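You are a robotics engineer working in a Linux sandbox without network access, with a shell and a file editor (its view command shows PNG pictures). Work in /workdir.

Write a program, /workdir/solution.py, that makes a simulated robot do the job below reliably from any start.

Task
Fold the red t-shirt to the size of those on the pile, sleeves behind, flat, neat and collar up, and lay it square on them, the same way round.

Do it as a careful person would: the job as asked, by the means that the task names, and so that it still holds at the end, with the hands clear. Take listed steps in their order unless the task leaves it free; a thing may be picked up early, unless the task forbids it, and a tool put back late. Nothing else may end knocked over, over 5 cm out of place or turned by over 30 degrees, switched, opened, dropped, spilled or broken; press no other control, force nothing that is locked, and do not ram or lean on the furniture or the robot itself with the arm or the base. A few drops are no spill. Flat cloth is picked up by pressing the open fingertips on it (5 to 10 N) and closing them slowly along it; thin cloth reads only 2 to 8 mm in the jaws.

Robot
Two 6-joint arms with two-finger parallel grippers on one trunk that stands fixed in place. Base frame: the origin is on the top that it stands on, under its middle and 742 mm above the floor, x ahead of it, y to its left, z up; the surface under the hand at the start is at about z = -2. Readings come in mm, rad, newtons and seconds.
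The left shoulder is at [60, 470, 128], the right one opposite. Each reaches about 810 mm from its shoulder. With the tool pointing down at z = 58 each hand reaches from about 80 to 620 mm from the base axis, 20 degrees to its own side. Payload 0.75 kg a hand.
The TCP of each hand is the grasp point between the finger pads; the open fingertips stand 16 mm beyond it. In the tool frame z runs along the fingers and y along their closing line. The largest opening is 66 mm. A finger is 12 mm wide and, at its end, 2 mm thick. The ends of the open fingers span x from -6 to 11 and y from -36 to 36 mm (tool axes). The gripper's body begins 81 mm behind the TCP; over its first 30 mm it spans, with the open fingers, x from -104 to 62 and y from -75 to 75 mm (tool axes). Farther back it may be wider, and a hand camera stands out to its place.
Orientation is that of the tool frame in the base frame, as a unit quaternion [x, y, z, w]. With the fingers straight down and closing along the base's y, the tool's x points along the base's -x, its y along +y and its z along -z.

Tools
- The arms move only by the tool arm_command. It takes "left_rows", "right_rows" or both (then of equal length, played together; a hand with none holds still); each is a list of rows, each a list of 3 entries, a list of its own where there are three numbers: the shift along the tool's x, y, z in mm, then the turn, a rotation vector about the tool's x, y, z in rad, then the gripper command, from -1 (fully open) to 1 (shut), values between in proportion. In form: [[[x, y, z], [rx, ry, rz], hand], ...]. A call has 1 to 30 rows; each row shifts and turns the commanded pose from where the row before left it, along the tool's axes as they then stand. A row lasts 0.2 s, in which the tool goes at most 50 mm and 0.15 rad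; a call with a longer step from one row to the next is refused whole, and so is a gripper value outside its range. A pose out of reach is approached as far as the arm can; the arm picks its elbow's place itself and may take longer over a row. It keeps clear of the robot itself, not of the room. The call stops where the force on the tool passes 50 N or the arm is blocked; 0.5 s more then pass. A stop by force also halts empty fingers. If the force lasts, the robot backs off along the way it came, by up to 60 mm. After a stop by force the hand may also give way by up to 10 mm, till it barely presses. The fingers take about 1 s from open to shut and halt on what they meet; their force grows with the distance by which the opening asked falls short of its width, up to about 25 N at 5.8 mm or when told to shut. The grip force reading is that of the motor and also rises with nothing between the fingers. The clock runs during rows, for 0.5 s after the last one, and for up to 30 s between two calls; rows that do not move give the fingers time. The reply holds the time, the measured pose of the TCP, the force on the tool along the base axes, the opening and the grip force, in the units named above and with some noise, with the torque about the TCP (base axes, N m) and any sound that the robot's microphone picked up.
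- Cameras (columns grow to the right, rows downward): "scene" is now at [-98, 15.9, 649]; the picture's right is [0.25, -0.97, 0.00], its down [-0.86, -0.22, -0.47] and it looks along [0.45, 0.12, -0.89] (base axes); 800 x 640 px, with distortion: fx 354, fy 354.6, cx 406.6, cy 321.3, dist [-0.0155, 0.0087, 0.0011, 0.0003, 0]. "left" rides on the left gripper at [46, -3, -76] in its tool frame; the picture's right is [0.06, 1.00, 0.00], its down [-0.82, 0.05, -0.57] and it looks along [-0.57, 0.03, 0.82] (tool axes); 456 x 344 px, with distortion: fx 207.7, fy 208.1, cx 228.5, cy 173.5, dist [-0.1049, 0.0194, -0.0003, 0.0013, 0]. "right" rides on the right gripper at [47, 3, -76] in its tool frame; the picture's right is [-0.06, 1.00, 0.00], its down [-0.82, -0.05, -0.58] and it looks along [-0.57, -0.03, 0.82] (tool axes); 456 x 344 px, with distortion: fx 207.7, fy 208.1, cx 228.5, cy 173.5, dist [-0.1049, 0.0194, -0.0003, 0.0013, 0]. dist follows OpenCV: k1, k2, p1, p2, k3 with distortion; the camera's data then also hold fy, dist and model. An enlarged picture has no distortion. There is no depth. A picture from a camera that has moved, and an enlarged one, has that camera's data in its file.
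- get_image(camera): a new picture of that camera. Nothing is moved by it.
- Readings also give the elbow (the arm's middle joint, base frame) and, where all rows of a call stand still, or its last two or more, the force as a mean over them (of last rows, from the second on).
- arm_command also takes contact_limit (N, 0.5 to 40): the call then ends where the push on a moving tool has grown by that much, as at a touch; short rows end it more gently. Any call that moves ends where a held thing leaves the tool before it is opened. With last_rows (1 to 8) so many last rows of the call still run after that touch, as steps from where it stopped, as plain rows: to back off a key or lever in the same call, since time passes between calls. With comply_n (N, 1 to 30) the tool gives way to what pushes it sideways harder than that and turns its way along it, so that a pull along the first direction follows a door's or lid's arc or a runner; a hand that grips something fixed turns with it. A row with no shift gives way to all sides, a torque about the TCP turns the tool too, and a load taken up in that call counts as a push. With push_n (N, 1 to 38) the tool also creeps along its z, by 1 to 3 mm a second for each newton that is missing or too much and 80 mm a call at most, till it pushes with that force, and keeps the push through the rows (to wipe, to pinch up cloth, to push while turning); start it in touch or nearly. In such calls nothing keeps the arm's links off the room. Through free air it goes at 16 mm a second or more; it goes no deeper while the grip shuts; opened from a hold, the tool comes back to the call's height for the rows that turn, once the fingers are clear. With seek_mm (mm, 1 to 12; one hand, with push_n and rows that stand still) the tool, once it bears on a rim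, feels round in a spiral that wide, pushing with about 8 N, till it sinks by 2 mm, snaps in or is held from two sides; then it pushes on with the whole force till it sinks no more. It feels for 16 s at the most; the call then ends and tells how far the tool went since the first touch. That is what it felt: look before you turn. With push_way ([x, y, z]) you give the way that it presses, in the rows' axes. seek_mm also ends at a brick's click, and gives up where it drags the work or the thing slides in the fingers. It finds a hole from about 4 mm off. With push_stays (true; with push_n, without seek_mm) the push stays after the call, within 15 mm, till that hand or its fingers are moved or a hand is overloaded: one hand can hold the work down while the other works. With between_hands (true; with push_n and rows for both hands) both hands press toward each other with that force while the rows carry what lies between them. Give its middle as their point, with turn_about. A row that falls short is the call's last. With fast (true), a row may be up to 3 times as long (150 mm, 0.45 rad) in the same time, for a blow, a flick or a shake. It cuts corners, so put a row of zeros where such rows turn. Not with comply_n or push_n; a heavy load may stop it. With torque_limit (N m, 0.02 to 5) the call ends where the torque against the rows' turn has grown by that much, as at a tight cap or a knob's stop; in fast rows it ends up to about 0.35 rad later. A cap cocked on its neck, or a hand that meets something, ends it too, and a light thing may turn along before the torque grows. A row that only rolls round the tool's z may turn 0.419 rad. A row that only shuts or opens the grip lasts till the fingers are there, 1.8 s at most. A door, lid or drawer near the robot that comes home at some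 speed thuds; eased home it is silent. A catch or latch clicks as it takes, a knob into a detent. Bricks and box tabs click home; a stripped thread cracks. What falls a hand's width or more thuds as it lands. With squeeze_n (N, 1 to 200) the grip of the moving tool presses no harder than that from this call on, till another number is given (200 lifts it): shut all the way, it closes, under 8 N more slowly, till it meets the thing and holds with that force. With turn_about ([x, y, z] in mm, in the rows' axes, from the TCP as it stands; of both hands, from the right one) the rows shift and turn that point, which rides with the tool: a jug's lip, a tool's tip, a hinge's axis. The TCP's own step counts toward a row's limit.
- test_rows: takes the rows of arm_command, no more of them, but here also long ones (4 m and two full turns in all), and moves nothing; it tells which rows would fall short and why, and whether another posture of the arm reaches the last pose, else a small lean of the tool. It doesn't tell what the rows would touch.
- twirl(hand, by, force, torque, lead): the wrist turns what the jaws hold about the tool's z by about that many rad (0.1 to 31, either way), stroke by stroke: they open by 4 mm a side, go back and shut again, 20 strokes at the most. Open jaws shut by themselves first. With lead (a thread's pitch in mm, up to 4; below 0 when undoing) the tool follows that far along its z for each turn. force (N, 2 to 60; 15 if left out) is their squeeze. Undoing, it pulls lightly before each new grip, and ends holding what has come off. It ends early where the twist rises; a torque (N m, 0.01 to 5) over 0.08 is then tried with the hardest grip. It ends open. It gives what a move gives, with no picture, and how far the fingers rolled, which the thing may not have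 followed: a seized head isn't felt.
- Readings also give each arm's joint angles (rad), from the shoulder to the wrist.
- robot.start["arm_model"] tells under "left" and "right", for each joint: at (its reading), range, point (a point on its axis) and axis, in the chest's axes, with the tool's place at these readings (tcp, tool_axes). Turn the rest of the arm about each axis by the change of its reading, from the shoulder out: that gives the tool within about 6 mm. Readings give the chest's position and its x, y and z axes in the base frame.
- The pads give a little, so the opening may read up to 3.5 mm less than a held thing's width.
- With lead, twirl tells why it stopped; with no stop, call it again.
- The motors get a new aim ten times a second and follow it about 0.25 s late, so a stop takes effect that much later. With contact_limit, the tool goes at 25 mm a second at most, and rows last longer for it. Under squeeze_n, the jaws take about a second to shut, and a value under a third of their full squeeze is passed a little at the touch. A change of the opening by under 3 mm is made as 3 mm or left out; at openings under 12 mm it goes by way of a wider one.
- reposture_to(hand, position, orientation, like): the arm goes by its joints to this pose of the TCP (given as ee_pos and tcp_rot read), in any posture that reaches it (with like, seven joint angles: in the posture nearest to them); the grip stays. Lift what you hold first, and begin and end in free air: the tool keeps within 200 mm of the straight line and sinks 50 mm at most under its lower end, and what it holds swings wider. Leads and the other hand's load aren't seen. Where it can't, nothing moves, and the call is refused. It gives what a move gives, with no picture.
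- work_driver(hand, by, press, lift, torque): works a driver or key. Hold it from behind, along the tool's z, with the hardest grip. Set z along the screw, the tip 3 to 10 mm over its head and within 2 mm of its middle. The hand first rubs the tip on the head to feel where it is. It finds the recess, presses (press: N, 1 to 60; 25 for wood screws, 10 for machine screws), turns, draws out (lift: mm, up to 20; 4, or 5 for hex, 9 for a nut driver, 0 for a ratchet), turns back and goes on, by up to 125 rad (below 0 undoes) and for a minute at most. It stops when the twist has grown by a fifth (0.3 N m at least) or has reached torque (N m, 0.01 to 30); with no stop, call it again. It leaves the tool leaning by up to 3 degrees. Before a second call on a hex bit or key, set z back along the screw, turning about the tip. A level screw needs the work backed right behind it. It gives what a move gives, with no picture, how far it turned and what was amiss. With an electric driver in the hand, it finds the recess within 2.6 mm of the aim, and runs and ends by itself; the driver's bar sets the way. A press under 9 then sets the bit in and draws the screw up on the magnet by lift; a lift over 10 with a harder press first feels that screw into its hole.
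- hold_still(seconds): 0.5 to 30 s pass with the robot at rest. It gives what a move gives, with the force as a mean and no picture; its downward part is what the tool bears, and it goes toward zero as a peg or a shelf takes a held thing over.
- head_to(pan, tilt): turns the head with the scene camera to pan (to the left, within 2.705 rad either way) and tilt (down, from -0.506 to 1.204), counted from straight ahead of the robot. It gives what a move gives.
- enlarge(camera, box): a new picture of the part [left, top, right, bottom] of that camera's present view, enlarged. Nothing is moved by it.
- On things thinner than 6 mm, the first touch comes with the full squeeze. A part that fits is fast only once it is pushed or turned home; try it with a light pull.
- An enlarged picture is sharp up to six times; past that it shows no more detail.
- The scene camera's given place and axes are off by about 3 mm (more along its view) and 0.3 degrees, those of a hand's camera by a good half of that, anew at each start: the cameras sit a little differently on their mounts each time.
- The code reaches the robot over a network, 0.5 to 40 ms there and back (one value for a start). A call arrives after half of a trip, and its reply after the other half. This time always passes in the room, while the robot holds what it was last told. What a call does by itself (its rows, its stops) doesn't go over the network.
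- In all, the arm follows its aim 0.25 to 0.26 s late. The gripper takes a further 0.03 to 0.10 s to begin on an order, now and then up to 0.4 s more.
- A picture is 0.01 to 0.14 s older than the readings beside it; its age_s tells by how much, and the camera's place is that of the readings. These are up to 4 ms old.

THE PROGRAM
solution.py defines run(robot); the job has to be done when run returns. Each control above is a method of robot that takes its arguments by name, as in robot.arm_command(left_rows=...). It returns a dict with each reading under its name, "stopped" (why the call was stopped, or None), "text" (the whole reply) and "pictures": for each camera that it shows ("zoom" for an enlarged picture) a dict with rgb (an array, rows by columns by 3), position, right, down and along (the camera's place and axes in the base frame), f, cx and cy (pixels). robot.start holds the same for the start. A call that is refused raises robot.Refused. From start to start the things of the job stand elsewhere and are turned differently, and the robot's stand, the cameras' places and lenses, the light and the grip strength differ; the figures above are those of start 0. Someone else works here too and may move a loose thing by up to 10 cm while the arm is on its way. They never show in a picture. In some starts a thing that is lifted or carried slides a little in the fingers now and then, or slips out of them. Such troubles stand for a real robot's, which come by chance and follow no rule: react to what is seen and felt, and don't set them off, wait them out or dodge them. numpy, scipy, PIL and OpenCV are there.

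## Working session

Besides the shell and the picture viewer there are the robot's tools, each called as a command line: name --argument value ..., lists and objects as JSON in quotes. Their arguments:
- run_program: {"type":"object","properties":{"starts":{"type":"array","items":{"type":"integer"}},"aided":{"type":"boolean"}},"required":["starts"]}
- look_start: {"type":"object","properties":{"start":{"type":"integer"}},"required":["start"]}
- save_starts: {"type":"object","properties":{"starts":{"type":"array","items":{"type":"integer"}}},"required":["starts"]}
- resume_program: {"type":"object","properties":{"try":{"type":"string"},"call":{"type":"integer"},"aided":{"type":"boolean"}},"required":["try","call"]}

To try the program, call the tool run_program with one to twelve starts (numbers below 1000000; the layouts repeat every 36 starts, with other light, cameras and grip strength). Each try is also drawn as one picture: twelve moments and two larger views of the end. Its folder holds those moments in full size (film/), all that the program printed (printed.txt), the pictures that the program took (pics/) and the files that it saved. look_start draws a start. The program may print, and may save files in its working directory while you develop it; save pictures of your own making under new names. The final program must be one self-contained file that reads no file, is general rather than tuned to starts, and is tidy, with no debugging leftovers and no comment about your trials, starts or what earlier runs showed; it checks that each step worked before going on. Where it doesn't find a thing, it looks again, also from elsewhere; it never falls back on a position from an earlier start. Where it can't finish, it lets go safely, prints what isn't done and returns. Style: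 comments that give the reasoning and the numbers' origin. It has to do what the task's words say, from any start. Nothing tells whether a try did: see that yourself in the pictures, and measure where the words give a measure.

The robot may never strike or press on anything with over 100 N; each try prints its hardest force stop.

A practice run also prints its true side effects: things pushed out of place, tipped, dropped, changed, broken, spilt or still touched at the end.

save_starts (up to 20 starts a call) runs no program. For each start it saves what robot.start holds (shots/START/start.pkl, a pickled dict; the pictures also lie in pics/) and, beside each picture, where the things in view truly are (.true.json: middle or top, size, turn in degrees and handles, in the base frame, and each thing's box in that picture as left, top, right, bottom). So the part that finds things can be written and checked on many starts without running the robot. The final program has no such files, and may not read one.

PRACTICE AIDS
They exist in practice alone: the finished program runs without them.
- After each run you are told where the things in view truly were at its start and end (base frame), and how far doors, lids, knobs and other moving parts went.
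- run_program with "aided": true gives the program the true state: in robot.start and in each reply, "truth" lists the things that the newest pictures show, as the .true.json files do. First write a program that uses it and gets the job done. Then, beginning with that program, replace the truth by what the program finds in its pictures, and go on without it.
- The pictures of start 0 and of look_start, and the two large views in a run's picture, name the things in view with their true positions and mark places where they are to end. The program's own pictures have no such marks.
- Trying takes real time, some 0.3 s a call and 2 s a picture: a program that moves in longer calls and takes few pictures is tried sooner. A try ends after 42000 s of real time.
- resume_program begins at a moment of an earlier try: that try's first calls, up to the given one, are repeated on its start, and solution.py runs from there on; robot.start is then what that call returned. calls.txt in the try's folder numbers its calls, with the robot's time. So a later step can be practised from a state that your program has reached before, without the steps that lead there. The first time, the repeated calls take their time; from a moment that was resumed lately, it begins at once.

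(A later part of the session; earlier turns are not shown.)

```bash
cd /workdir && ls && wc -l src/*.py && ls runs | tail -30
```

```text
__pycache__
dev
exp
mk.sh
pics
runs
shots
solution.py
src
src_v1
start0
v
  255 src/a_base.py
  175 src/b_see.py
  258 src/c_arms.py
  689 src/d_job.py
  119 src/z_dev.py
 1496 total
034_start3
034_start31
034_start4
034_start6
034_start8
034_start9
035_start0
035_start1
035_start13
035_start16
035_start18
035_start20
035_start22
035_start24
035_start3
035_start31
035_start6
035_start8
036_start1
036_start10
036_start11
036_start12
036_start14
036_start15
036_start2
036_start31
036_start4
036_start5
036_start7
036_start9
```

```bash
cd /workdir && cat src/d_job.py
```

```text
# ------------------------------------------------------------------ room on the table

FAR_LIMIT = 615             # the room's wall may stand just beyond this x
ROBOT_FEET = np.concatenate([grid(-50 - 50j, 50 + 50j, 10).ravel(),         # the camera's mast
                             grid(-100 + 360j, 170 + 600j, 10).ravel(),     # the arms' base plates
                             grid(-100 - 600j, 170 - 360j, 10).ravel()])


# The shirt is laid on the pile by both hands. Here both reach all of the pile, each from a good side.
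BERTH = Frame(275 - 230j, turn(-0.5))
WORKPLACE = Frame(225 + 200j, turn(-0.8))
MID_TABLE = 330 + 90j


def crowding(obstacles, places, margin=25):
    """How badly `places` come within `margin` of the obstacles (a cKDTree)."""
    gap = obstacles.query(xy(places), distance_upper_bound=margin)[0]
    return np.sum((1 - np.minimum(gap, margin) / margin) ** 2)


def choose_workplace(obstacles):
    """Where to lay the halved shirt: the frame in the middle of its fold, pointing to its collar.

    It lies aslant, left of the pile's berth, so that the right hand still reaches its left shoulder.
    """
    shape = mirrored(np.array([-30 + 190j, 115 + 230j, 215 + 160j]), 10)

    def cost(frame):
        return (30 * crowding(obstacles, frame.at(shape), 20) + abs(frame.origin - WORKPLACE.origin)
                + 200 * abs(np.angle(frame.axis / WORKPLACE.axis)))

    return min((Frame(WORKPLACE.origin + shift, WORKPLACE.axis * turn(angle))
                for shift in grid(-30 - 40j, 30 + 0j, 10).ravel() for angle in (-0.1, 0, 0.1)), key=cost)


def choose_bed(obstacles):
    """Where to lay the shirt out flat: the frame in the middle of its hem, pointing to its collar."""
    shape = mirrored(np.array([-20 + 190j, 40 + 190j, 60 + 160j, 250 + 160j, 330 + 215j, 430 + 150j]), 10)

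    def cost(frame):
        return (30 * crowding(obstacles, frame.at(shape), 30) + 0.5 * abs(frame.origin - (140 + 120j))
                + 100 * abs(np.angle(frame.axis) + 0.1))

    beds = [Frame(origin, turn(angle)) for origin in grid(140 + 60j, 160 + 180j, 10).ravel()
            for angle in np.arange(-0.3, 0.11, 0.1)]
    return min((bed for bed in beds if abs(bed.at(-155j) - MAST) > 135), key=cost)


def choose_landing(obstacles, span):
    """Where to end a lay of the half-open shirt: the frame between two hands `span` apart."""
    shape = mirrored(np.array([35 + 1j * (span / 2 + 45), -50 + 1j * (span / 2 + 45), -130 + 180j, -320 + 165j]), 10)

    def cost(frame):
        return (30 * crowding(obstacles, frame.at(shape), 30) + abs(frame.origin.real - 520)
                + 0.3 * abs(frame.origin.imag - 60) + 150 * abs(np.angle(frame.axis)))

    return min((Frame(origin, turn(angle)) for origin in grid(440 - 40j, 530 + 200j, 10).ravel()
                for angle in np.arange(-0.3, 0.31, 0.1)), key=cost)


# ------------------------------------------------------------------ sliding the pile

FRICTION_RADIUS = 76        # the mean distance of the pile's underside from its middle


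def near(frame, goal, distance, angle):
    return abs(frame.origin - goal.origin) < distance and abs(np.angle(frame.axis / goal.axis)) < angle


class Push:
    """Pushes that take a box from one frame to another along an arc. The frames may hold arrays.

    The box stays against both fingertips if the line of its friction on the table passes between them.
    """

    def __init__(self, box, start, goal):
        self.box, self.start = box, start
        self.angle = np.angle(goal.axis / start.axis)
        self.way = start.own(goal.origin) * turn(-self.angle / 2) / np.sinc(self.angle / 2 / np.pi) + 1e-6
        self.inward = turn(np.round(np.angle(self.way) * 2 / np.pi) * np.pi / 2)
        corner = complex(box.length, box.width) / 2 / self.inward
        self.depth, breadth = np.abs(corner.real), np.abs(corner.imag)
        slant = np.angle(self.way / self.inward)
        line = -FRICTION_RADIUS ** 2 * self.angle / dot(self.way, self.inward) - self.depth * np.tan(slant)
        self.offset = np.clip(line, 52 - breadth, breadth - 52)        # both fingers well within the side
        travel = np.abs(self.way + 1j * self.angle * self.inward * (1j * self.offset - self.depth))
        self.cost = np.where((np.abs(slant) < 0.6) & (np.abs(line) < breadth - 35),
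                             150 + travel + 400 * slant ** 2 + 0.02 * line ** 2, np.inf)

    def poses(self, obstacles, leans):
        """The right hand's way, or None if something is in it. The hand leans, so that only its tips touch."""
        parts = np.linspace(0, 1, 7)
        frames = [Frame(self.start.at(part * self.way * np.sinc(angle / 2 / np.pi) * turn(angle / 2)),
                        self.start.axis * turn(angle)) for part, angle in zip(parts, parts * self.angle)]
        # The tips come down 30 mm from the pile, which gives by about 12 mm before it slides.
        stations = [(frames[0], 30)] + [(frame, -12) for frame in frames] + [(frames[-1], 20)]
        tips = np.array([frame.at(self.inward * complex(-self.depth - gap, self.offset)) for frame, gap in stations])
        ways = np.array([frame.axis * self.inward for frame, _ in stations])
        met = [crowding(obstacles, self.box._replace(frame=frame).filled(), 10) for frame in frames[::2]]
        if max(met) > met[0] or crowding(obstacles, np.r_[tips + 36j * ways, tips - 36j * ways], 15):
            return None
        for lean, facing in product(leans, (1, -1)):
            poses = [Pose(tip, TABLE_Z, orientation(facing * way, lean * way), FULL_OPENING)
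                     for tip, way in zip(tips, ways)]
            if all(reachable("right", pose) and has_room("right", pose) for pose in poses):
                wrist_flips = np.abs(np.diff([joints("right", pose) for pose in poses], axis=0)).max() > 1
                if not wrist_flips:
                    return poses
        return None


def plan_slide(box, goal, leeway, obstacles):
    """The hand's way for the first of the one or two pushes that take a box to `goal`, or None."""
    shifts, angles = np.array(list(product(np.r_[0, leeway * turn(np.arange(6) * np.pi / 3)], (-0.1, 0, 0.1)))).T
    ends = Frame(goal.origin + shifts, goal.axis * turn(angles.real))
    amiss = 2 * np.abs(shifts) + 200 * np.abs(angles)
    places = (box.frame.origin + goal.origin) / 2 + grid(-160 - 160j, 160 + 160j, 20).ravel()
    axes = box.frame.axis * (goal.axis / box.frame.axis) ** np.linspace(0, 1, 5)
    stops = Frame(*np.array([*zip(*ends), *product(places, axes)]).T)
    onward = Push(box, Frame(stops.origin[:, None], stops.axis[:, None]), ends).cost
    np.fill_diagonal(onward, 0)     # the first stops are the ends themselves
    onward += amiss
    costs = Push(box, box.frame, stops).cost + onward.min(axis=1)
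    for leans, i in product([(0.55, 0.45, 0.35), (0.2, 0.1)], np.argsort(costs)[:np.isfinite(costs).sum()]):
        k = onward[i].argmin()
        stop, end = Frame(stops.origin[i], stops.axis[i]), Frame(ends.origin[k], ends.axis[k])
        poses = Push(box, box.frame, stop).poses(obstacles, leans)
        if poses and (i == k or Push(box, stop, end).poses(obstacles, leans)):
            return poses
    return None


# ------------------------------------------------------------------ the job

GAZES = [(0.15, 0.95), (-0.35, 0.95), (0.6, 0.95), (0.0, 1.2)]      # the first takes in the whole top
HANG_Z = 470                # the shirt, 430 long, hangs free from here
MOST_LAYS, MOST_STACKINGS, MOST_ATTEMPTS = 10, 4, 5


def zigzag(width):
    """(across the pile, above it, tilt of the hands) for laying the hanging halved shirt on it.

    Going right and down, the hands lay the right sleeve and side on the pile. Where they turn back, the right
    fold forms. Going left they lay the front over it, and the short left side is drawn under as it meets the pile.
    """
    return [(115, 370, 0), (-width / 2 - 10, width - 42, 0.7), (-33, 55, 0.7), (45, 36, 0.7), (width / 2 - 10, 24, 0.7)]


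class Job:
    def __init__(self, robot):
        self.robot = robot
        self.arms = Arms(robot)
        self.gaze = None
        self.pile = None        # where the pile was last known to be
        self.top = None         # the red shirt's box, while it lies on the pile and hides it
        self.home = None        # where the pile stood before it was slid
        self.floor = TABLE_Z    # the table's height as last felt
        self.obstacles = self.taken = cKDTree(xy(ROBOT_FEET))
        self.laid_at = []       # where the hands last let go of the hanging shirt

    # ---- looking

    def picture(self, camera):
        return Picture(self.robot.get_image(camera=camera)["pictures"][camera])

    def close_up(self, overview, places, height):
        pixels = overview.pixels(xyz(places, TABLE_Z + height))
        size = overview.red.shape[::-1]
        box = np.r_[np.maximum(pixels.min(axis=0) - 20, 0), np.minimum(pixels.max(axis=0) + 20, size)]
        return Picture(self.robot.enlarge(camera="scene", box=box.astype(int).tolist())["pictures"]["zoom"])

    def search(self, name, find):
        """Look round till `find` finds its thing in a picture. Returns both."""
        for gaze in GAZES:
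            if gaze != self.gaze:
                self.robot.head_to(pan=gaze[0], tilt=gaze[1])
                self.gaze = gaze
            picture = self.picture("scene")
            found = find(picture)
            if found is not None:
                return picture, found
        raise Failed(f"{name} is nowhere to be seen")

    def see_shirt(self, height=3):
        """The shirt's outline, taking its edge to lie `height` above the table, and the picture it is from."""
        overview, rough = self.search("the red t-shirt", lambda picture: picture.shirt(height))
        picture = self.close_up(overview, rough.points, height)
        return picture.shirt(height) or rough, picture

    def see_pile(self, turned=1):
        """Under the red shirt the pile is followed by that; `turned` is about how far it has been turned since."""
        if self.top:
            before = self.top.frame
            self.top = fit_box(self.see_shirt(PACKET_HEIGHT)[0], before.axis * turned)
            self.pile = self.pile._replace(frame=self.top.frame.carry(before.relative(self.pile.frame)))
        else:
            overview, rough = self.search("the pile", find_pile)
            self.pile = find_pile(self.close_up(overview, rough.filled(30), PILE_HEIGHT)) or rough
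        return self.pile

    def survey(self):
        """Note what stands on the table, or is to stand there."""
        picture, pile = self.search("the pile", find_pile)
        self.obstacles = cKDTree(xy(np.r_[pile.filled(12), find_tub(picture), ROBOT_FEET]))
        self.taken = cKDTree(np.r_[self.obstacles.data, xy(pile._replace(frame=BERTH).filled(12))])

    def park(self, hands=HANDS, aside=470):
        """Take the hands out of the camera's view of the table."""
        ways = {}
        for hand in hands:
            now, place = self.arms.aim[hand], complex(250, SIDE[hand] * aside)
            facing = turn(-np.clip(joints(hand, now)[5], -EASY_ROLL, EASY_ROLL))
            ways[hand] = self.arms.swing(hand, carrying(hand, place, 230, facing, now.opening))
        self.arms.move(ways)
        for hand in hands:
            self.arms.settle(hand)

    # ---- pinching

    def sight(self, hand, grip, outline, floor):
        """How far the grip's place lies, for this hand, from where the scene camera saw it; None if unseen.

        The hand's readings and the scene camera are each up to 1 cm off, but the hand's own camera
        is true to its fingers. So the edge that it sees is matched to the outline.
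        """
        edge = self.picture(hand).shirt_edge(floor - TABLE_Z + outline.height) - grip.place
        edge = np.unique(np.round(edge[np.abs(edge) < 100] / 2) * 2)
        weights = np.exp(-(np.abs(edge) / 55) ** 2)
        if weights.sum() < 8:
            return None
        match = outline.fit(edge, Frame(grip.place, 1), weights, spread=(12, 0.05, 0.04))
        agreeing = np.average(outline.distance(match.at(edge)) < 6 + outline.height / 3, weights=weights)
        return match.own(grip.place) if agreeing > 0.5 and abs(match.own(grip.place)) < 35 else None

    def pinch(self, grips, outline):
        """Pinch the shirt's edge with one hand or both. Returns where the fingers have closed, as the scene camera sees it."""
        arms, poses = self.arms, plan_pinch(grips)
        if poses is None:
            raise Failed("the shirt's edge is out of reach")
        hover = 27 + outline.height
        arms.approach({hand: pose.moved(up=hover) for hand, pose in poses.items()})
        shifts = {hand: self.sight(hand, grip, outline, TABLE_Z) for hand, grip in grips.items()}
        if None in shifts.values():
            raise Failed("the shirt no longer lies as it was seen")
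        empty = list(grips)
        for deeper in (0, 4, 8):
            goals = {hand: poses[hand].moved(shifts[hand] - deeper * grips[hand].outward, hover - 10,
                                             opening=grips[hand].opening + 2 * deeper) for hand in empty}
            arms.move({hand: [goal] for hand, goal in goals.items()})
            arms.touch_down(empty)
            arms.move({hand: [arms.pressed(hand).moved(up=-deeper / 3)] for hand in empty})
            self.correct({hand: goal.place - shifts[hand] for hand, goal in goals.items()}, grips, outline, shifts)
            # A scooping finger would stick on the table and draw the soft arm after it, so the hand goes inward.
            arms.shut({hand: -1.2 * grips[hand].opening * grips[hand].dip * grips[hand].outward for hand in empty})
            empty = [hand for hand in empty if not arms.holds(hand)]
            if not empty:
                return {hand: arms.read(hand).place - shifts[hand] for hand in grips}
            arms.move({hand: [goals[hand].moved(opening=0), goals[hand]] for hand in empty})
        raise Failed("the fingers did not get hold of the cloth")

    def correct(self, wanted, grips, outline, shifts):
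        """With the fingertips down their height is certain: look again, and set them down anew if they are off."""
        arms = self.arms
        for _ in range(2):
            ways = {}
            for hand, place in wanted.items():
                now, aim = arms.read(hand), arms.aim[hand]
                shift = self.sight(hand, grips[hand], outline, now.lowest - (not grips[hand].dip) * outline.height / 3)
                shifts[hand] = shifts[hand] if shift is None else shift
                error = place + shifts[hand] - now.place
                own = error / grips[hand].outward
                if abs(own.real) > 4 or abs(own.imag) > 6:
                    lifted = aim._replace(z=now.z + 20 + outline.height)
                    ways[hand] = [lifted, lifted.moved(error), aim.moved(error)]
            if not ways:
                return
            arms.move(ways, step=[46, 10, 14])
< truncated lines 280-395 >
...elf.hang(bed, 2 * HEM.imag - 10)
        hanger.go([(bed.along(ahead), z) for ahead, z in ((435, HANG_Z), (430, 425), (210, 195), (10, TABLE_Z + 10))])
        self.laid_at = np.array([self.arms.aim[hand].place for hand in HANDS])
        self.release(HANDS, wipe={hand: bed.ahead * (-8 + 8j * SIDE[hand]) for hand in HANDS}, opening=32)
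        self.park()

    def turn_round(self, grips, outline):
        """The shirt lies face down. Turn it by over a quarter, so that next each hand takes the other hem corner."""
        self.pinch(grips, outline)
        end = Frame(MID_TABLE - 130j, turn(1.85))
        hanger = Hanger(self.arms, end, FULL_ROLL)
        hanger.lift(Frame(MID_TABLE - 40, turn(0.7)))
        hanger.go([(Frame(MID_TABLE, turn(1.3)), 330), (end.along(70), 120), (end, TABLE_Z + 12)])
        self.release(HANDS, opening=32)
        self.park()

    def hang(self, end, widest):
        """Lift the pinched shirt clear of the table and draw its top edge straight."""
        hanger = Hanger(self.arms, end, EASY_ROLL)
        above = Frame(270 + 1j * end.origin.imag, 1)
        hanger.lift(above)
        for _ in range(5):
            slack = self.slack()
            if slack < 4 or hanger.span >= widest:
                break
            hanger.span = min(hanger.span + min(slack, 110), widest)
            hanger.go([(above, HANG_Z)], step=25)
        return hanger

    def slack(self):
        """How much longer the sagging top edge of the hanging shirt is than the way between the hands."""
        left, right = (self.arms.read(hand) for hand in HANDS)
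        span, parts, drops = abs(right.place - left.place), np.linspace(0.15, 0.85, 15), np.arange(0, 220, 3)
        picture = self.picture("scene")
        places = left.place + parts * (right.place - left.place)
        cloth = picture.sample(picture.red | picture.yellow, places[:, None], (left.z + right.z) / 2 - TABLE_Z - drops)
        sag = drops[cloth.argmax(axis=1)]
        return np.sort(np.hypot(parts * span, sag) + np.hypot((1 - parts) * span, sag))[-2] - span

    # ---- folding

    def halve(self):
        """Lift the shirt at its sides, half way up, and lay it down toward the robot: the hem goes under the collar."""
        outline, picture = self.see_shirt()
        waist = find_flat(outline, find_chest(picture), 25)
        if waist is None:
            raise Failed("the shirt no longer lies flat")
        grips = {}
        for hand in HANDS:
            across = 1j * SIDE[hand] * waist.ahead
            grips[hand] = Grip(outline.edge(waist.origin + HEM.imag * across, across) - 5 * across, across, 30, 0.2,
                               waist.ahead)
        self.pinch(grips, outline)
        goal = choose_workplace(self.taken)
        hanger = Hanger(self.arms, goal, FULL_ROLL)
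        hanger.go([(hanger.start, 150)], step=35)
        hanger.span = max(hanger.span, 2 * HEM.imag - 36)
        hanger.go([(hanger.start, 280), (goal.along(320), 280)], step=35)
        # Going forward while still high drags the lower half straight, before the upper one comes down on it.
        hanger.go([(goal.along(ahead), TABLE_Z + z) for ahead, z in ((315, 205), (190, 190), (120, 90), (0, 10))], step=35)
        self.release(HANDS, wipe={hand: 10j * SIDE[hand] * goal.ahead for hand in HANDS}, opening=30)
        self.park()
        return goal

    def lift_halved(self, laid):
        """Lift the halved shirt by both ends of the line of its left side fold, with all its layers.
        Returns the hanger, and how far the shirt's middle is from the hanger's, toward the cross fold."""
        outline, picture = self.see_shirt(6)
        half = find_halved(outline, picture, laid)
        if half is None or half.hem is None or not -20 < (half.hem - half.shoulder).real < 36:
            raise Failed("the hem did not come to lie at the shoulders")
        ahead = half.frame.ahead
        inner, outer = sorted((half.shoulder, half.hem), key=np.real)
        opening = min(44 + 1.5 * abs(outer - inner), FULL_OPENING)
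        fold = outline.edge(half.frame.at(1j * (CREASE - 6)), -ahead)
        held = self.pinch({"left": Grip(fold + 4 * ahead, -ahead, 34, 0.2, -1j * ahead, 0.12),
                           "right": Grip(half.frame.at(outer + 11 - opening / 2), ahead, opening, 0.2, 1j * ahead, 0.17)},
                          outline)
        self.floor = self.arms.read("left").lowest - 4      # the pinched cloth is under the fingertips
        hanger = Hanger(self.arms, BERTH.carry(Frame(80j, 1j)), FULL_ROLL)
        hanger.span += 3
        hanger.go([(hanger.start.along(-back), z) for back, z in ((20, 110), (80, 260), (100, 395))], step=35)
        return hanger, half.frame.own((held["left"] + held["right"]) / 2).real - half.collar.real / 2

    def stack(self, hanger, middle, strictness):
        """Lay the hanging shirt on the pile with both sides under it. Measure it before letting go,
        and if it is off, lift it again and lay it with that allowed for."""
        aim, width = Frame(middle, 1), 180
        for count in range(MOST_STACKINGS):
            pile = self.see_pile()
            if not near(pile.frame, BERTH, 45, 0.4):
                fault = "the pile has been moved"
                break
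            frame = pile.frame.carry(aim)
            self.cross_pile(hanger, frame, zigzag(width), 30)
            box, aside, faults = judge_packet(*self.see_shirt(PACKET_HEIGHT), pile)
            fault = max(faults, key=faults.get)
            if faults[fault] < strictness + 0.07 * count:
                self.top = box
                self.release(HANDS, wipe={hand: -8 * SIDE[hand] * frame.ahead for hand in HANDS}, opening=30)
                self.park(aside=560)
                return
            self.cross_pile(hanger, frame, [(20, 120, 0.5), (0, 240, 0.2), (70, 370, 0), (270, 370, 0)], 46)
            if faults["its length is wrong"] > 1.2 or faults[fault] > 2.5:
                break       # a layer is not in the pinch and hangs out
            # Part of each error is chance, so only most of it is made up for.
            error = pile.frame.relative(box.frame)
            aim = Frame(0.7 * error.origin, error.axis ** 0.7).relative(aim)
            wanted = np.clip(box.width - 2 * aside, pile.width - 3, pile.width + 12)    # centres the collar
            width = np.clip(width + 0.7 * (wanted - box.width), 155, 205)
        hanger.go([(hanger.start.along(-back), TABLE_Z + z) for back, z in ((230, 330), (130, 190), (0, 15))])
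        self.release(HANDS, opening=36)
        raise Failed(f"the shirt would not lie neatly: {fault}")

    def cross_pile(self, hanger, frame, stations, step):
        for across, height, tilt in stations:
            hanger.go([(frame.carry(Frame(1j * across, 1j)), self.floor + PILE_HEIGHT + height, -tilt)], step)
            hanger.make_up_for_sag()

    def inspect(self, strictness):
        """With the hands clear, check the shirt on the pile against the task's measures."""
        self.top, _, faults = judge_packet(*self.see_shirt(PACKET_HEIGHT), self.pile)
        fault = max(faults, key=faults.get)
        if faults[fault] > strictness:
            raise Failed(f"the shirt is on the pile, but {fault}")

    def take_off(self):
        """If the shirt lies on the pile, pinch it on top, near the collar's end, and lay it on the table again."""
        arms, outline, spots = self.arms, self.see_shirt(PACKET_HEIGHT)[0], self.pile.filled(-25)
        spots = spots[outline.covers(spots) & (outline.distance(spots) > 30)]
        if len(spots):
            spot = spots[np.abs(spots - self.pile.frame.at(45)).argmin()]
            facing = unit(spot - SHOULDER["right"])
            arms.approach({"right": carrying("right", spot, TABLE_Z + PACKET_HEIGHT + 40, facing, 44)})
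            arms.touch_down(["right"], TABLE_Z + PILE_HEIGHT + 6)
            arms.shut({"right": 0})
            if not arms.holds("right"):
                raise Failed("the shirt lies badly on the pile and the fingers did not get hold of it")
            self.top = None
            self.let_go()
        self.top = None

    # ---- sliding the pile

    def slide_pile(self, goal):
        """Push the pile to `goal`, looking after each push. Tells whether it has come near enough."""
        pile = self.see_pile()
        for _ in range(6):
            if near(pile.frame, goal, 22, 0.18):
                break
            in_way = ROBOT_FEET if self.top else np.r_[ROBOT_FEET, self.see_shirt()[0].filled()]
            poses = plan_slide(pile, goal, 12, cKDTree(xy(in_way)))
            if poses is None:
                break
            self.arms.move({"right": self.arms.swing("right", withdrawn("right", poses[0], 155))})
            turned = 1
            if self.pile_unmoved():
                self.home = self.home or pile.frame
                self.shove(poses)
                turned = poses[-1].facing / poses[0].facing
            self.park(["right"], 600)
            pile = self.see_pile(turned)
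        return near(pile.frame, goal, 36, 0.3)

    def pile_unmoved(self):
        """Whether none of the pile's top shows beside where it was last seen."""
        picture, box = self.picture("scene"), self.top or self.pile
        around = box.filled(120)
        around = around[box.beyond(around).max(axis=1) > 22]
        colour, height = (picture.red, PACKET_HEIGHT) if self.top else (picture.green, PILE_HEIGHT - 10)
        return picture.sample(colour, around, height).sum() < 12

    def shove(self, poses):
        """Push with the right hand's open fingertips, just clear of the table, along `poses`."""
        arms = self.arms
        arms.move({"right": [poses[0].moved(up=25)]})
        try:
            arms.touch_down(["right"])
            z = np.clip(arms.read("right").z, TABLE_Z + 2, TABLE_Z + 9) + 6
        except Failed:
            z = TABLE_Z + 10        # over the table's edge; its height is known well enough without
        way = [pose._replace(z=z) for pose in poses]
        arms.move({"right": [arms.aim["right"]._replace(z=z)] + way[1:]}, step=20)
        arms.move({"right": [withdrawn("right", way[-1], 150)]})

    def return_pile(self):
        if self.home and not self.slide_pile(self.home):
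            raise Failed("the pile is not back in its place")

    # ---- all of it

    def attempt(self, strictness):
        self.park(aside=600)
        if self.pile:
            self.take_off()
        at_berth = self.slide_pile(BERTH)       # at first the crumpled shirt may be in the way
        self.spread()
        if not (at_berth and self.pile_unmoved() or self.slide_pile(BERTH)):
            raise Failed("the pile cannot be brought within reach of both hands")
        self.survey()
        self.stack(*self.lift_halved(self.halve()), strictness)
        self.inspect(max(1, strictness + 0.2))


def corner_grip(corner):
    place, outward, _ = corner
    return Grip(place - 10 * outward, outward, 38, 0.7)


def share_out(grips):
    """Of two grips, the one farther left goes to the left hand."""
    return dict(zip(HANDS, sorted(grips, key=lambda grip: -grip.place.imag)))


def easy_facing(hand, place, facing, roll=EASY_ROLL):
    """`facing`, or the nearest to it that keeps the wrist's roll within `roll`."""
    away = unit(place - SHOULDER[hand])
    return away * turn(np.clip(np.angle(facing / away), -roll, roll))


def easy_pose(hand, place, z, facing):
    return carrying(hand, place, z, easy_facing(hand, place, facing))


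class Hanger:
    """Both hands carrying the cloth by two corners, as one rigid bar. `end` is where they will let go."""

    def __init__(self, arms, end, roll):
        self.arms, self.end = arms, end
        left, right = (arms.read(hand).place for hand in HANDS)
        self.span = abs(left - right)
        self.start = Frame((left + right) / 2, -1j * unit(left - right))
        self.facing = {}
        self.sag = dict.fromkeys(HANDS, 0)
        for hand in HANDS:
            facing = arms.aim[hand].facing / self.start.axis * end.axis
            self.facing[hand] = easy_facing(hand, self.place(hand, end), facing, roll) / end.axis

    def place(self, hand, frame):
        return frame.at(0.5j * SIDE[hand] * self.span)

    def poses(self, frame, z, tilt=0):
        return carrying_both([self.place(hand, frame) for hand in HANDS], [z + self.sag[hand] for hand in HANDS],
                             [self.facing[hand] * frame.axis for hand in HANDS], tilt * frame.axis)

    def make_up_for_sag(self):
        """Aim as much higher as the soft arms now hang below their aim."""
        self.sag = {hand: self.arms.aim[hand].z - self.arms.read(hand).z for hand in HANDS}

    def go(self, stations, step=46):
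        poses = [self.poses(*station) for station in stations]
        self.arms.move(dict(zip(HANDS, zip(*poses))), step=step)
        if not all(self.arms.holds(hand) for hand in HANDS):
            raise Failed("the cloth slipped out of the fingers")

    def lift(self, above):
        """Straight up at first, so that nothing is dragged; then up to the full height."""
        places, facings = zip(*((self.arms.read(hand).place, self.arms.aim[hand].facing) for hand in HANDS))
        places = np.array(places) + 0.05 * (np.mean(places) - places)
        self.arms.move({hand: [pose] for hand, pose in zip(HANDS, carrying_both(places, (130, 130), facings))})
        half_way = Frame((self.start.origin + above.origin) / 2, unit(self.start.axis + above.axis))
        self.go([(half_way, 320), (above, HANG_Z)])

    def lay(self, end):
        """Go forward a little faster than down: the cloth then lays itself out under the hands."""
        run = next(back for back in range(470, -1, -10)
                   if all(self.place(hand, end.along(-back)).real > 85
                          and abs(self.place(hand, end.along(-back)) - SHOULDER[hand]) > 145 for hand in HANDS))
        self.go([(Frame(end.at(-part * run), end.axis), 10 + part * 385) for part in np.linspace(1, 0, 7)])


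def run(robot):
    job = Job(robot)

    def carry_out(step, *arguments):
        """Returns what went wrong, if anything; the hands are then emptied and taken clear."""
        try:
            return step(*arguments)
        except Failed as trouble:
            job.recover()
            return trouble

    for count in range(MOST_ATTEMPTS):
        # At first only a lay well within the measures will do, as the camera is a few millimetres unsure.
        trouble = carry_out(job.attempt, 0.55 + 0.1 * count)
        if not trouble:
            break
        print(f"Attempt {count + 1} failed: {trouble}.")
    undone = [trouble, carry_out(job.return_pile) and carry_out(job.return_pile)]
    if not any(undone):
        undone.append(carry_out(job.inspect, 1.2))
    for trouble in filter(None, undone):
        print(f"Not done: {trouble}.")
    if not any(undone):
        print("The red t-shirt lies folded on the pile.")
```

```bash
cd /workdir && sed -n 278,400p src/d_job.py
```

```text
                return
            arms.move(ways, step=[46, 10, 14])
            wanted = {hand: wanted[hand] for hand in ways}

    def release(self, hands, wipe=None, opening=26):
        """Open, stroke the pinched edge flat in the direction `wipe`, and draw back."""
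        ways = {}
        for hand in hands:
            opened = self.arms.aim[hand].moved(opening=opening)
            wiped = opened.moved(wipe[hand] if wipe else 0)
            ways[hand] = [opened, wiped, withdrawn(hand, wiped, 80)]
        self.arms.move(ways, step=[20, 14, 40])

    def let_go(self):
        """After a mishap: lay what is still held on the table, trailing it so that it stays spread; clear the hands."""
        arms = self.arms
        holding = [hand for hand in HANDS if arms.holds(hand) and arms.read(hand).z > TABLE_Z + 25]
        others = [hand for hand in HANDS if hand not in holding]
        if others:
            self.release(others, opening=36)
            self.park(others)
        if holding:
            held = {hand: arms.aim[hand] for hand in holding}
            middle = np.mean([pose.place for pose in held.values()])
            end = choose_landing(self.obstacles, 300)
            stations = ((middle, 250), (end.at(-250), HANG_Z), (end.at(-290), 340), (end.at(-20), TABLE_Z + 30))
            arms.move({hand: [easy_pose(hand, pose.place - middle + place, z, pose.facing) for place, z in stations]
                       for hand, pose in held.items()})
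            self.release(holding, opening=36)
            self.park(holding)

    def recover(self):
        """Let go with care; if that fails too, just open the hands and raise them."""
        for steps in ([self.let_go], [lambda: self.release(HANDS, opening=50), self.park], [self.park]):
            try:
                for step in steps:
                    step()
                return
            except Failed as trouble:
                print(f"While letting go: {trouble}.")

    # ---- spreading the shirt out

    def spread(self):
        """Lift the shirt and lay it down till it lies flat and face up, hem toward the robot.

        Hanging it by the cuffs brings out the hem, and hanging it by the hem the rest, so these take turns.
        """
        last = None
        for count in range(MOST_LAYS):
            outline, picture = self.see_shirt()
            chest = find_chest(picture)
            if find_flat(outline, chest, 9 + count):
                return
            self.survey()
            corners = find_hem_corners(outline, chest)
            grips = corners and share_out([Grip(place - 7 * out, out, 32, 0.7) for place, out, _ in corners])
            try:
                if not grips or not plan_pinch(grips) or last == "hem" and picture.yellow.sum() > 50:
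                    self.lay_by_corners(picture.shirt(7) or outline, chest)
                    last = "corners"
                elif last == "hem":
                    self.turn_round(grips, outline)
                    last = "turn"
                else:
                    self.lay_by_hem(grips, outline)
                    last = "hem"
            except Failed as trouble:
                print(f"Trying again: {trouble}.")
                self.let_go()
                last = None
        raise Failed("the shirt would not lie flat")

    def lay_by_corners(self, outline, chest):
        """Hanging from both cuffs, the shirt falls open. They lie to either side of the chest; where
        that doesn't show, two corners far apart are mostly cuffs or hem corners, and bring out the others."""
        def worth(pair):
            (a, _, bend_a), (b, _, bend_b) = pair
            again = len(self.laid_at) and all(np.abs(self.laid_at - corner).min() < 70 for corner in (a, b))
            if chest:
                return abs(chest.own(a).imag - chest.own(b).imag) + 0.4 * sum(min(chest.own(c).real, 0) for c in (a, b))
            return abs(a - b) + 40 * (min(bend_a, 1.6) + min(bend_b, 1.6)) - 300 * again

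        def free(grips):
            outer_fingers = np.array([grip.place + 20 * grip.outward for grip in grips.values()])
            return not crowding(self.obstacles, outer_fingers, 12) and plan_pinch(grips)

        choices = [share_out([corner_grip(corner) for corner in pair])
                   for pair in sorted(combinations(outline.corners(), 2), key=worth, reverse=True)]
        astray = MID_TABLE - outline.points.mean()
        if not any(map(free, choices[:1])) and abs(astray) > 100:
            leading = sorted(outline.corners(), key=lambda corner: -dot(corner[0], unit(astray)) - 30 * corner[2])
            for corner, hand in product(leading, HANDS):
                if free({hand: corner_grip(corner)}):
                    return self.drag(hand, corner_grip(corner), outline, 110 * unit(astray))
        grips = next(filter(free, choices), None)
        if grips is None:
            raise Failed("no two corners of the shirt are in reach")
        self.pinch(grips, outline)
        hanger = self.hang(choose_landing(self.obstacles, 400), 470)
        hanger.lay(choose_landing(self.obstacles, hanger.span))
        self.laid_at = np.array([self.arms.aim[hand].place for hand in HANDS])
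        self.release(HANDS, opening=36)
        self.park()

    def drag(self, hand, grip, outline, by):
        """Draw the shirt over the table by one corner."""
        self.pinch({hand: grip}, outline)
        now = self.arms.aim[hand]
        self.arms.move({hand: [carrying(hand, now.place + shift, TABLE_Z + 30, now.facing) for shift in (0, by)]}, step=30)
        self.release([hand], opening=40)
        self.park([hand])

    def lay_by_hem(self, grips, outline):
        """Hanging from its hem corners the shirt is a plain sheet, and is laid down as one."""
        self.pinch(grips, outline)
        bed = choose_bed(self.taken)
        hanger = self.hang(bed, 2 * HEM.imag - 10)
        hanger.go([(bed.along(ahead), z) for ahead, z in ((435, HANG_Z), (430, 425), (210, 195), (10, TABLE_Z + 10))])
        self.laid_at = np.array([self.arms.aim[hand].place for hand in HANDS])
        self.release(HANDS, wipe={hand: bed.ahead * (-8 + 8j * SIDE[hand]) for hand in HANDS}, opening=32)
        self.park()
```

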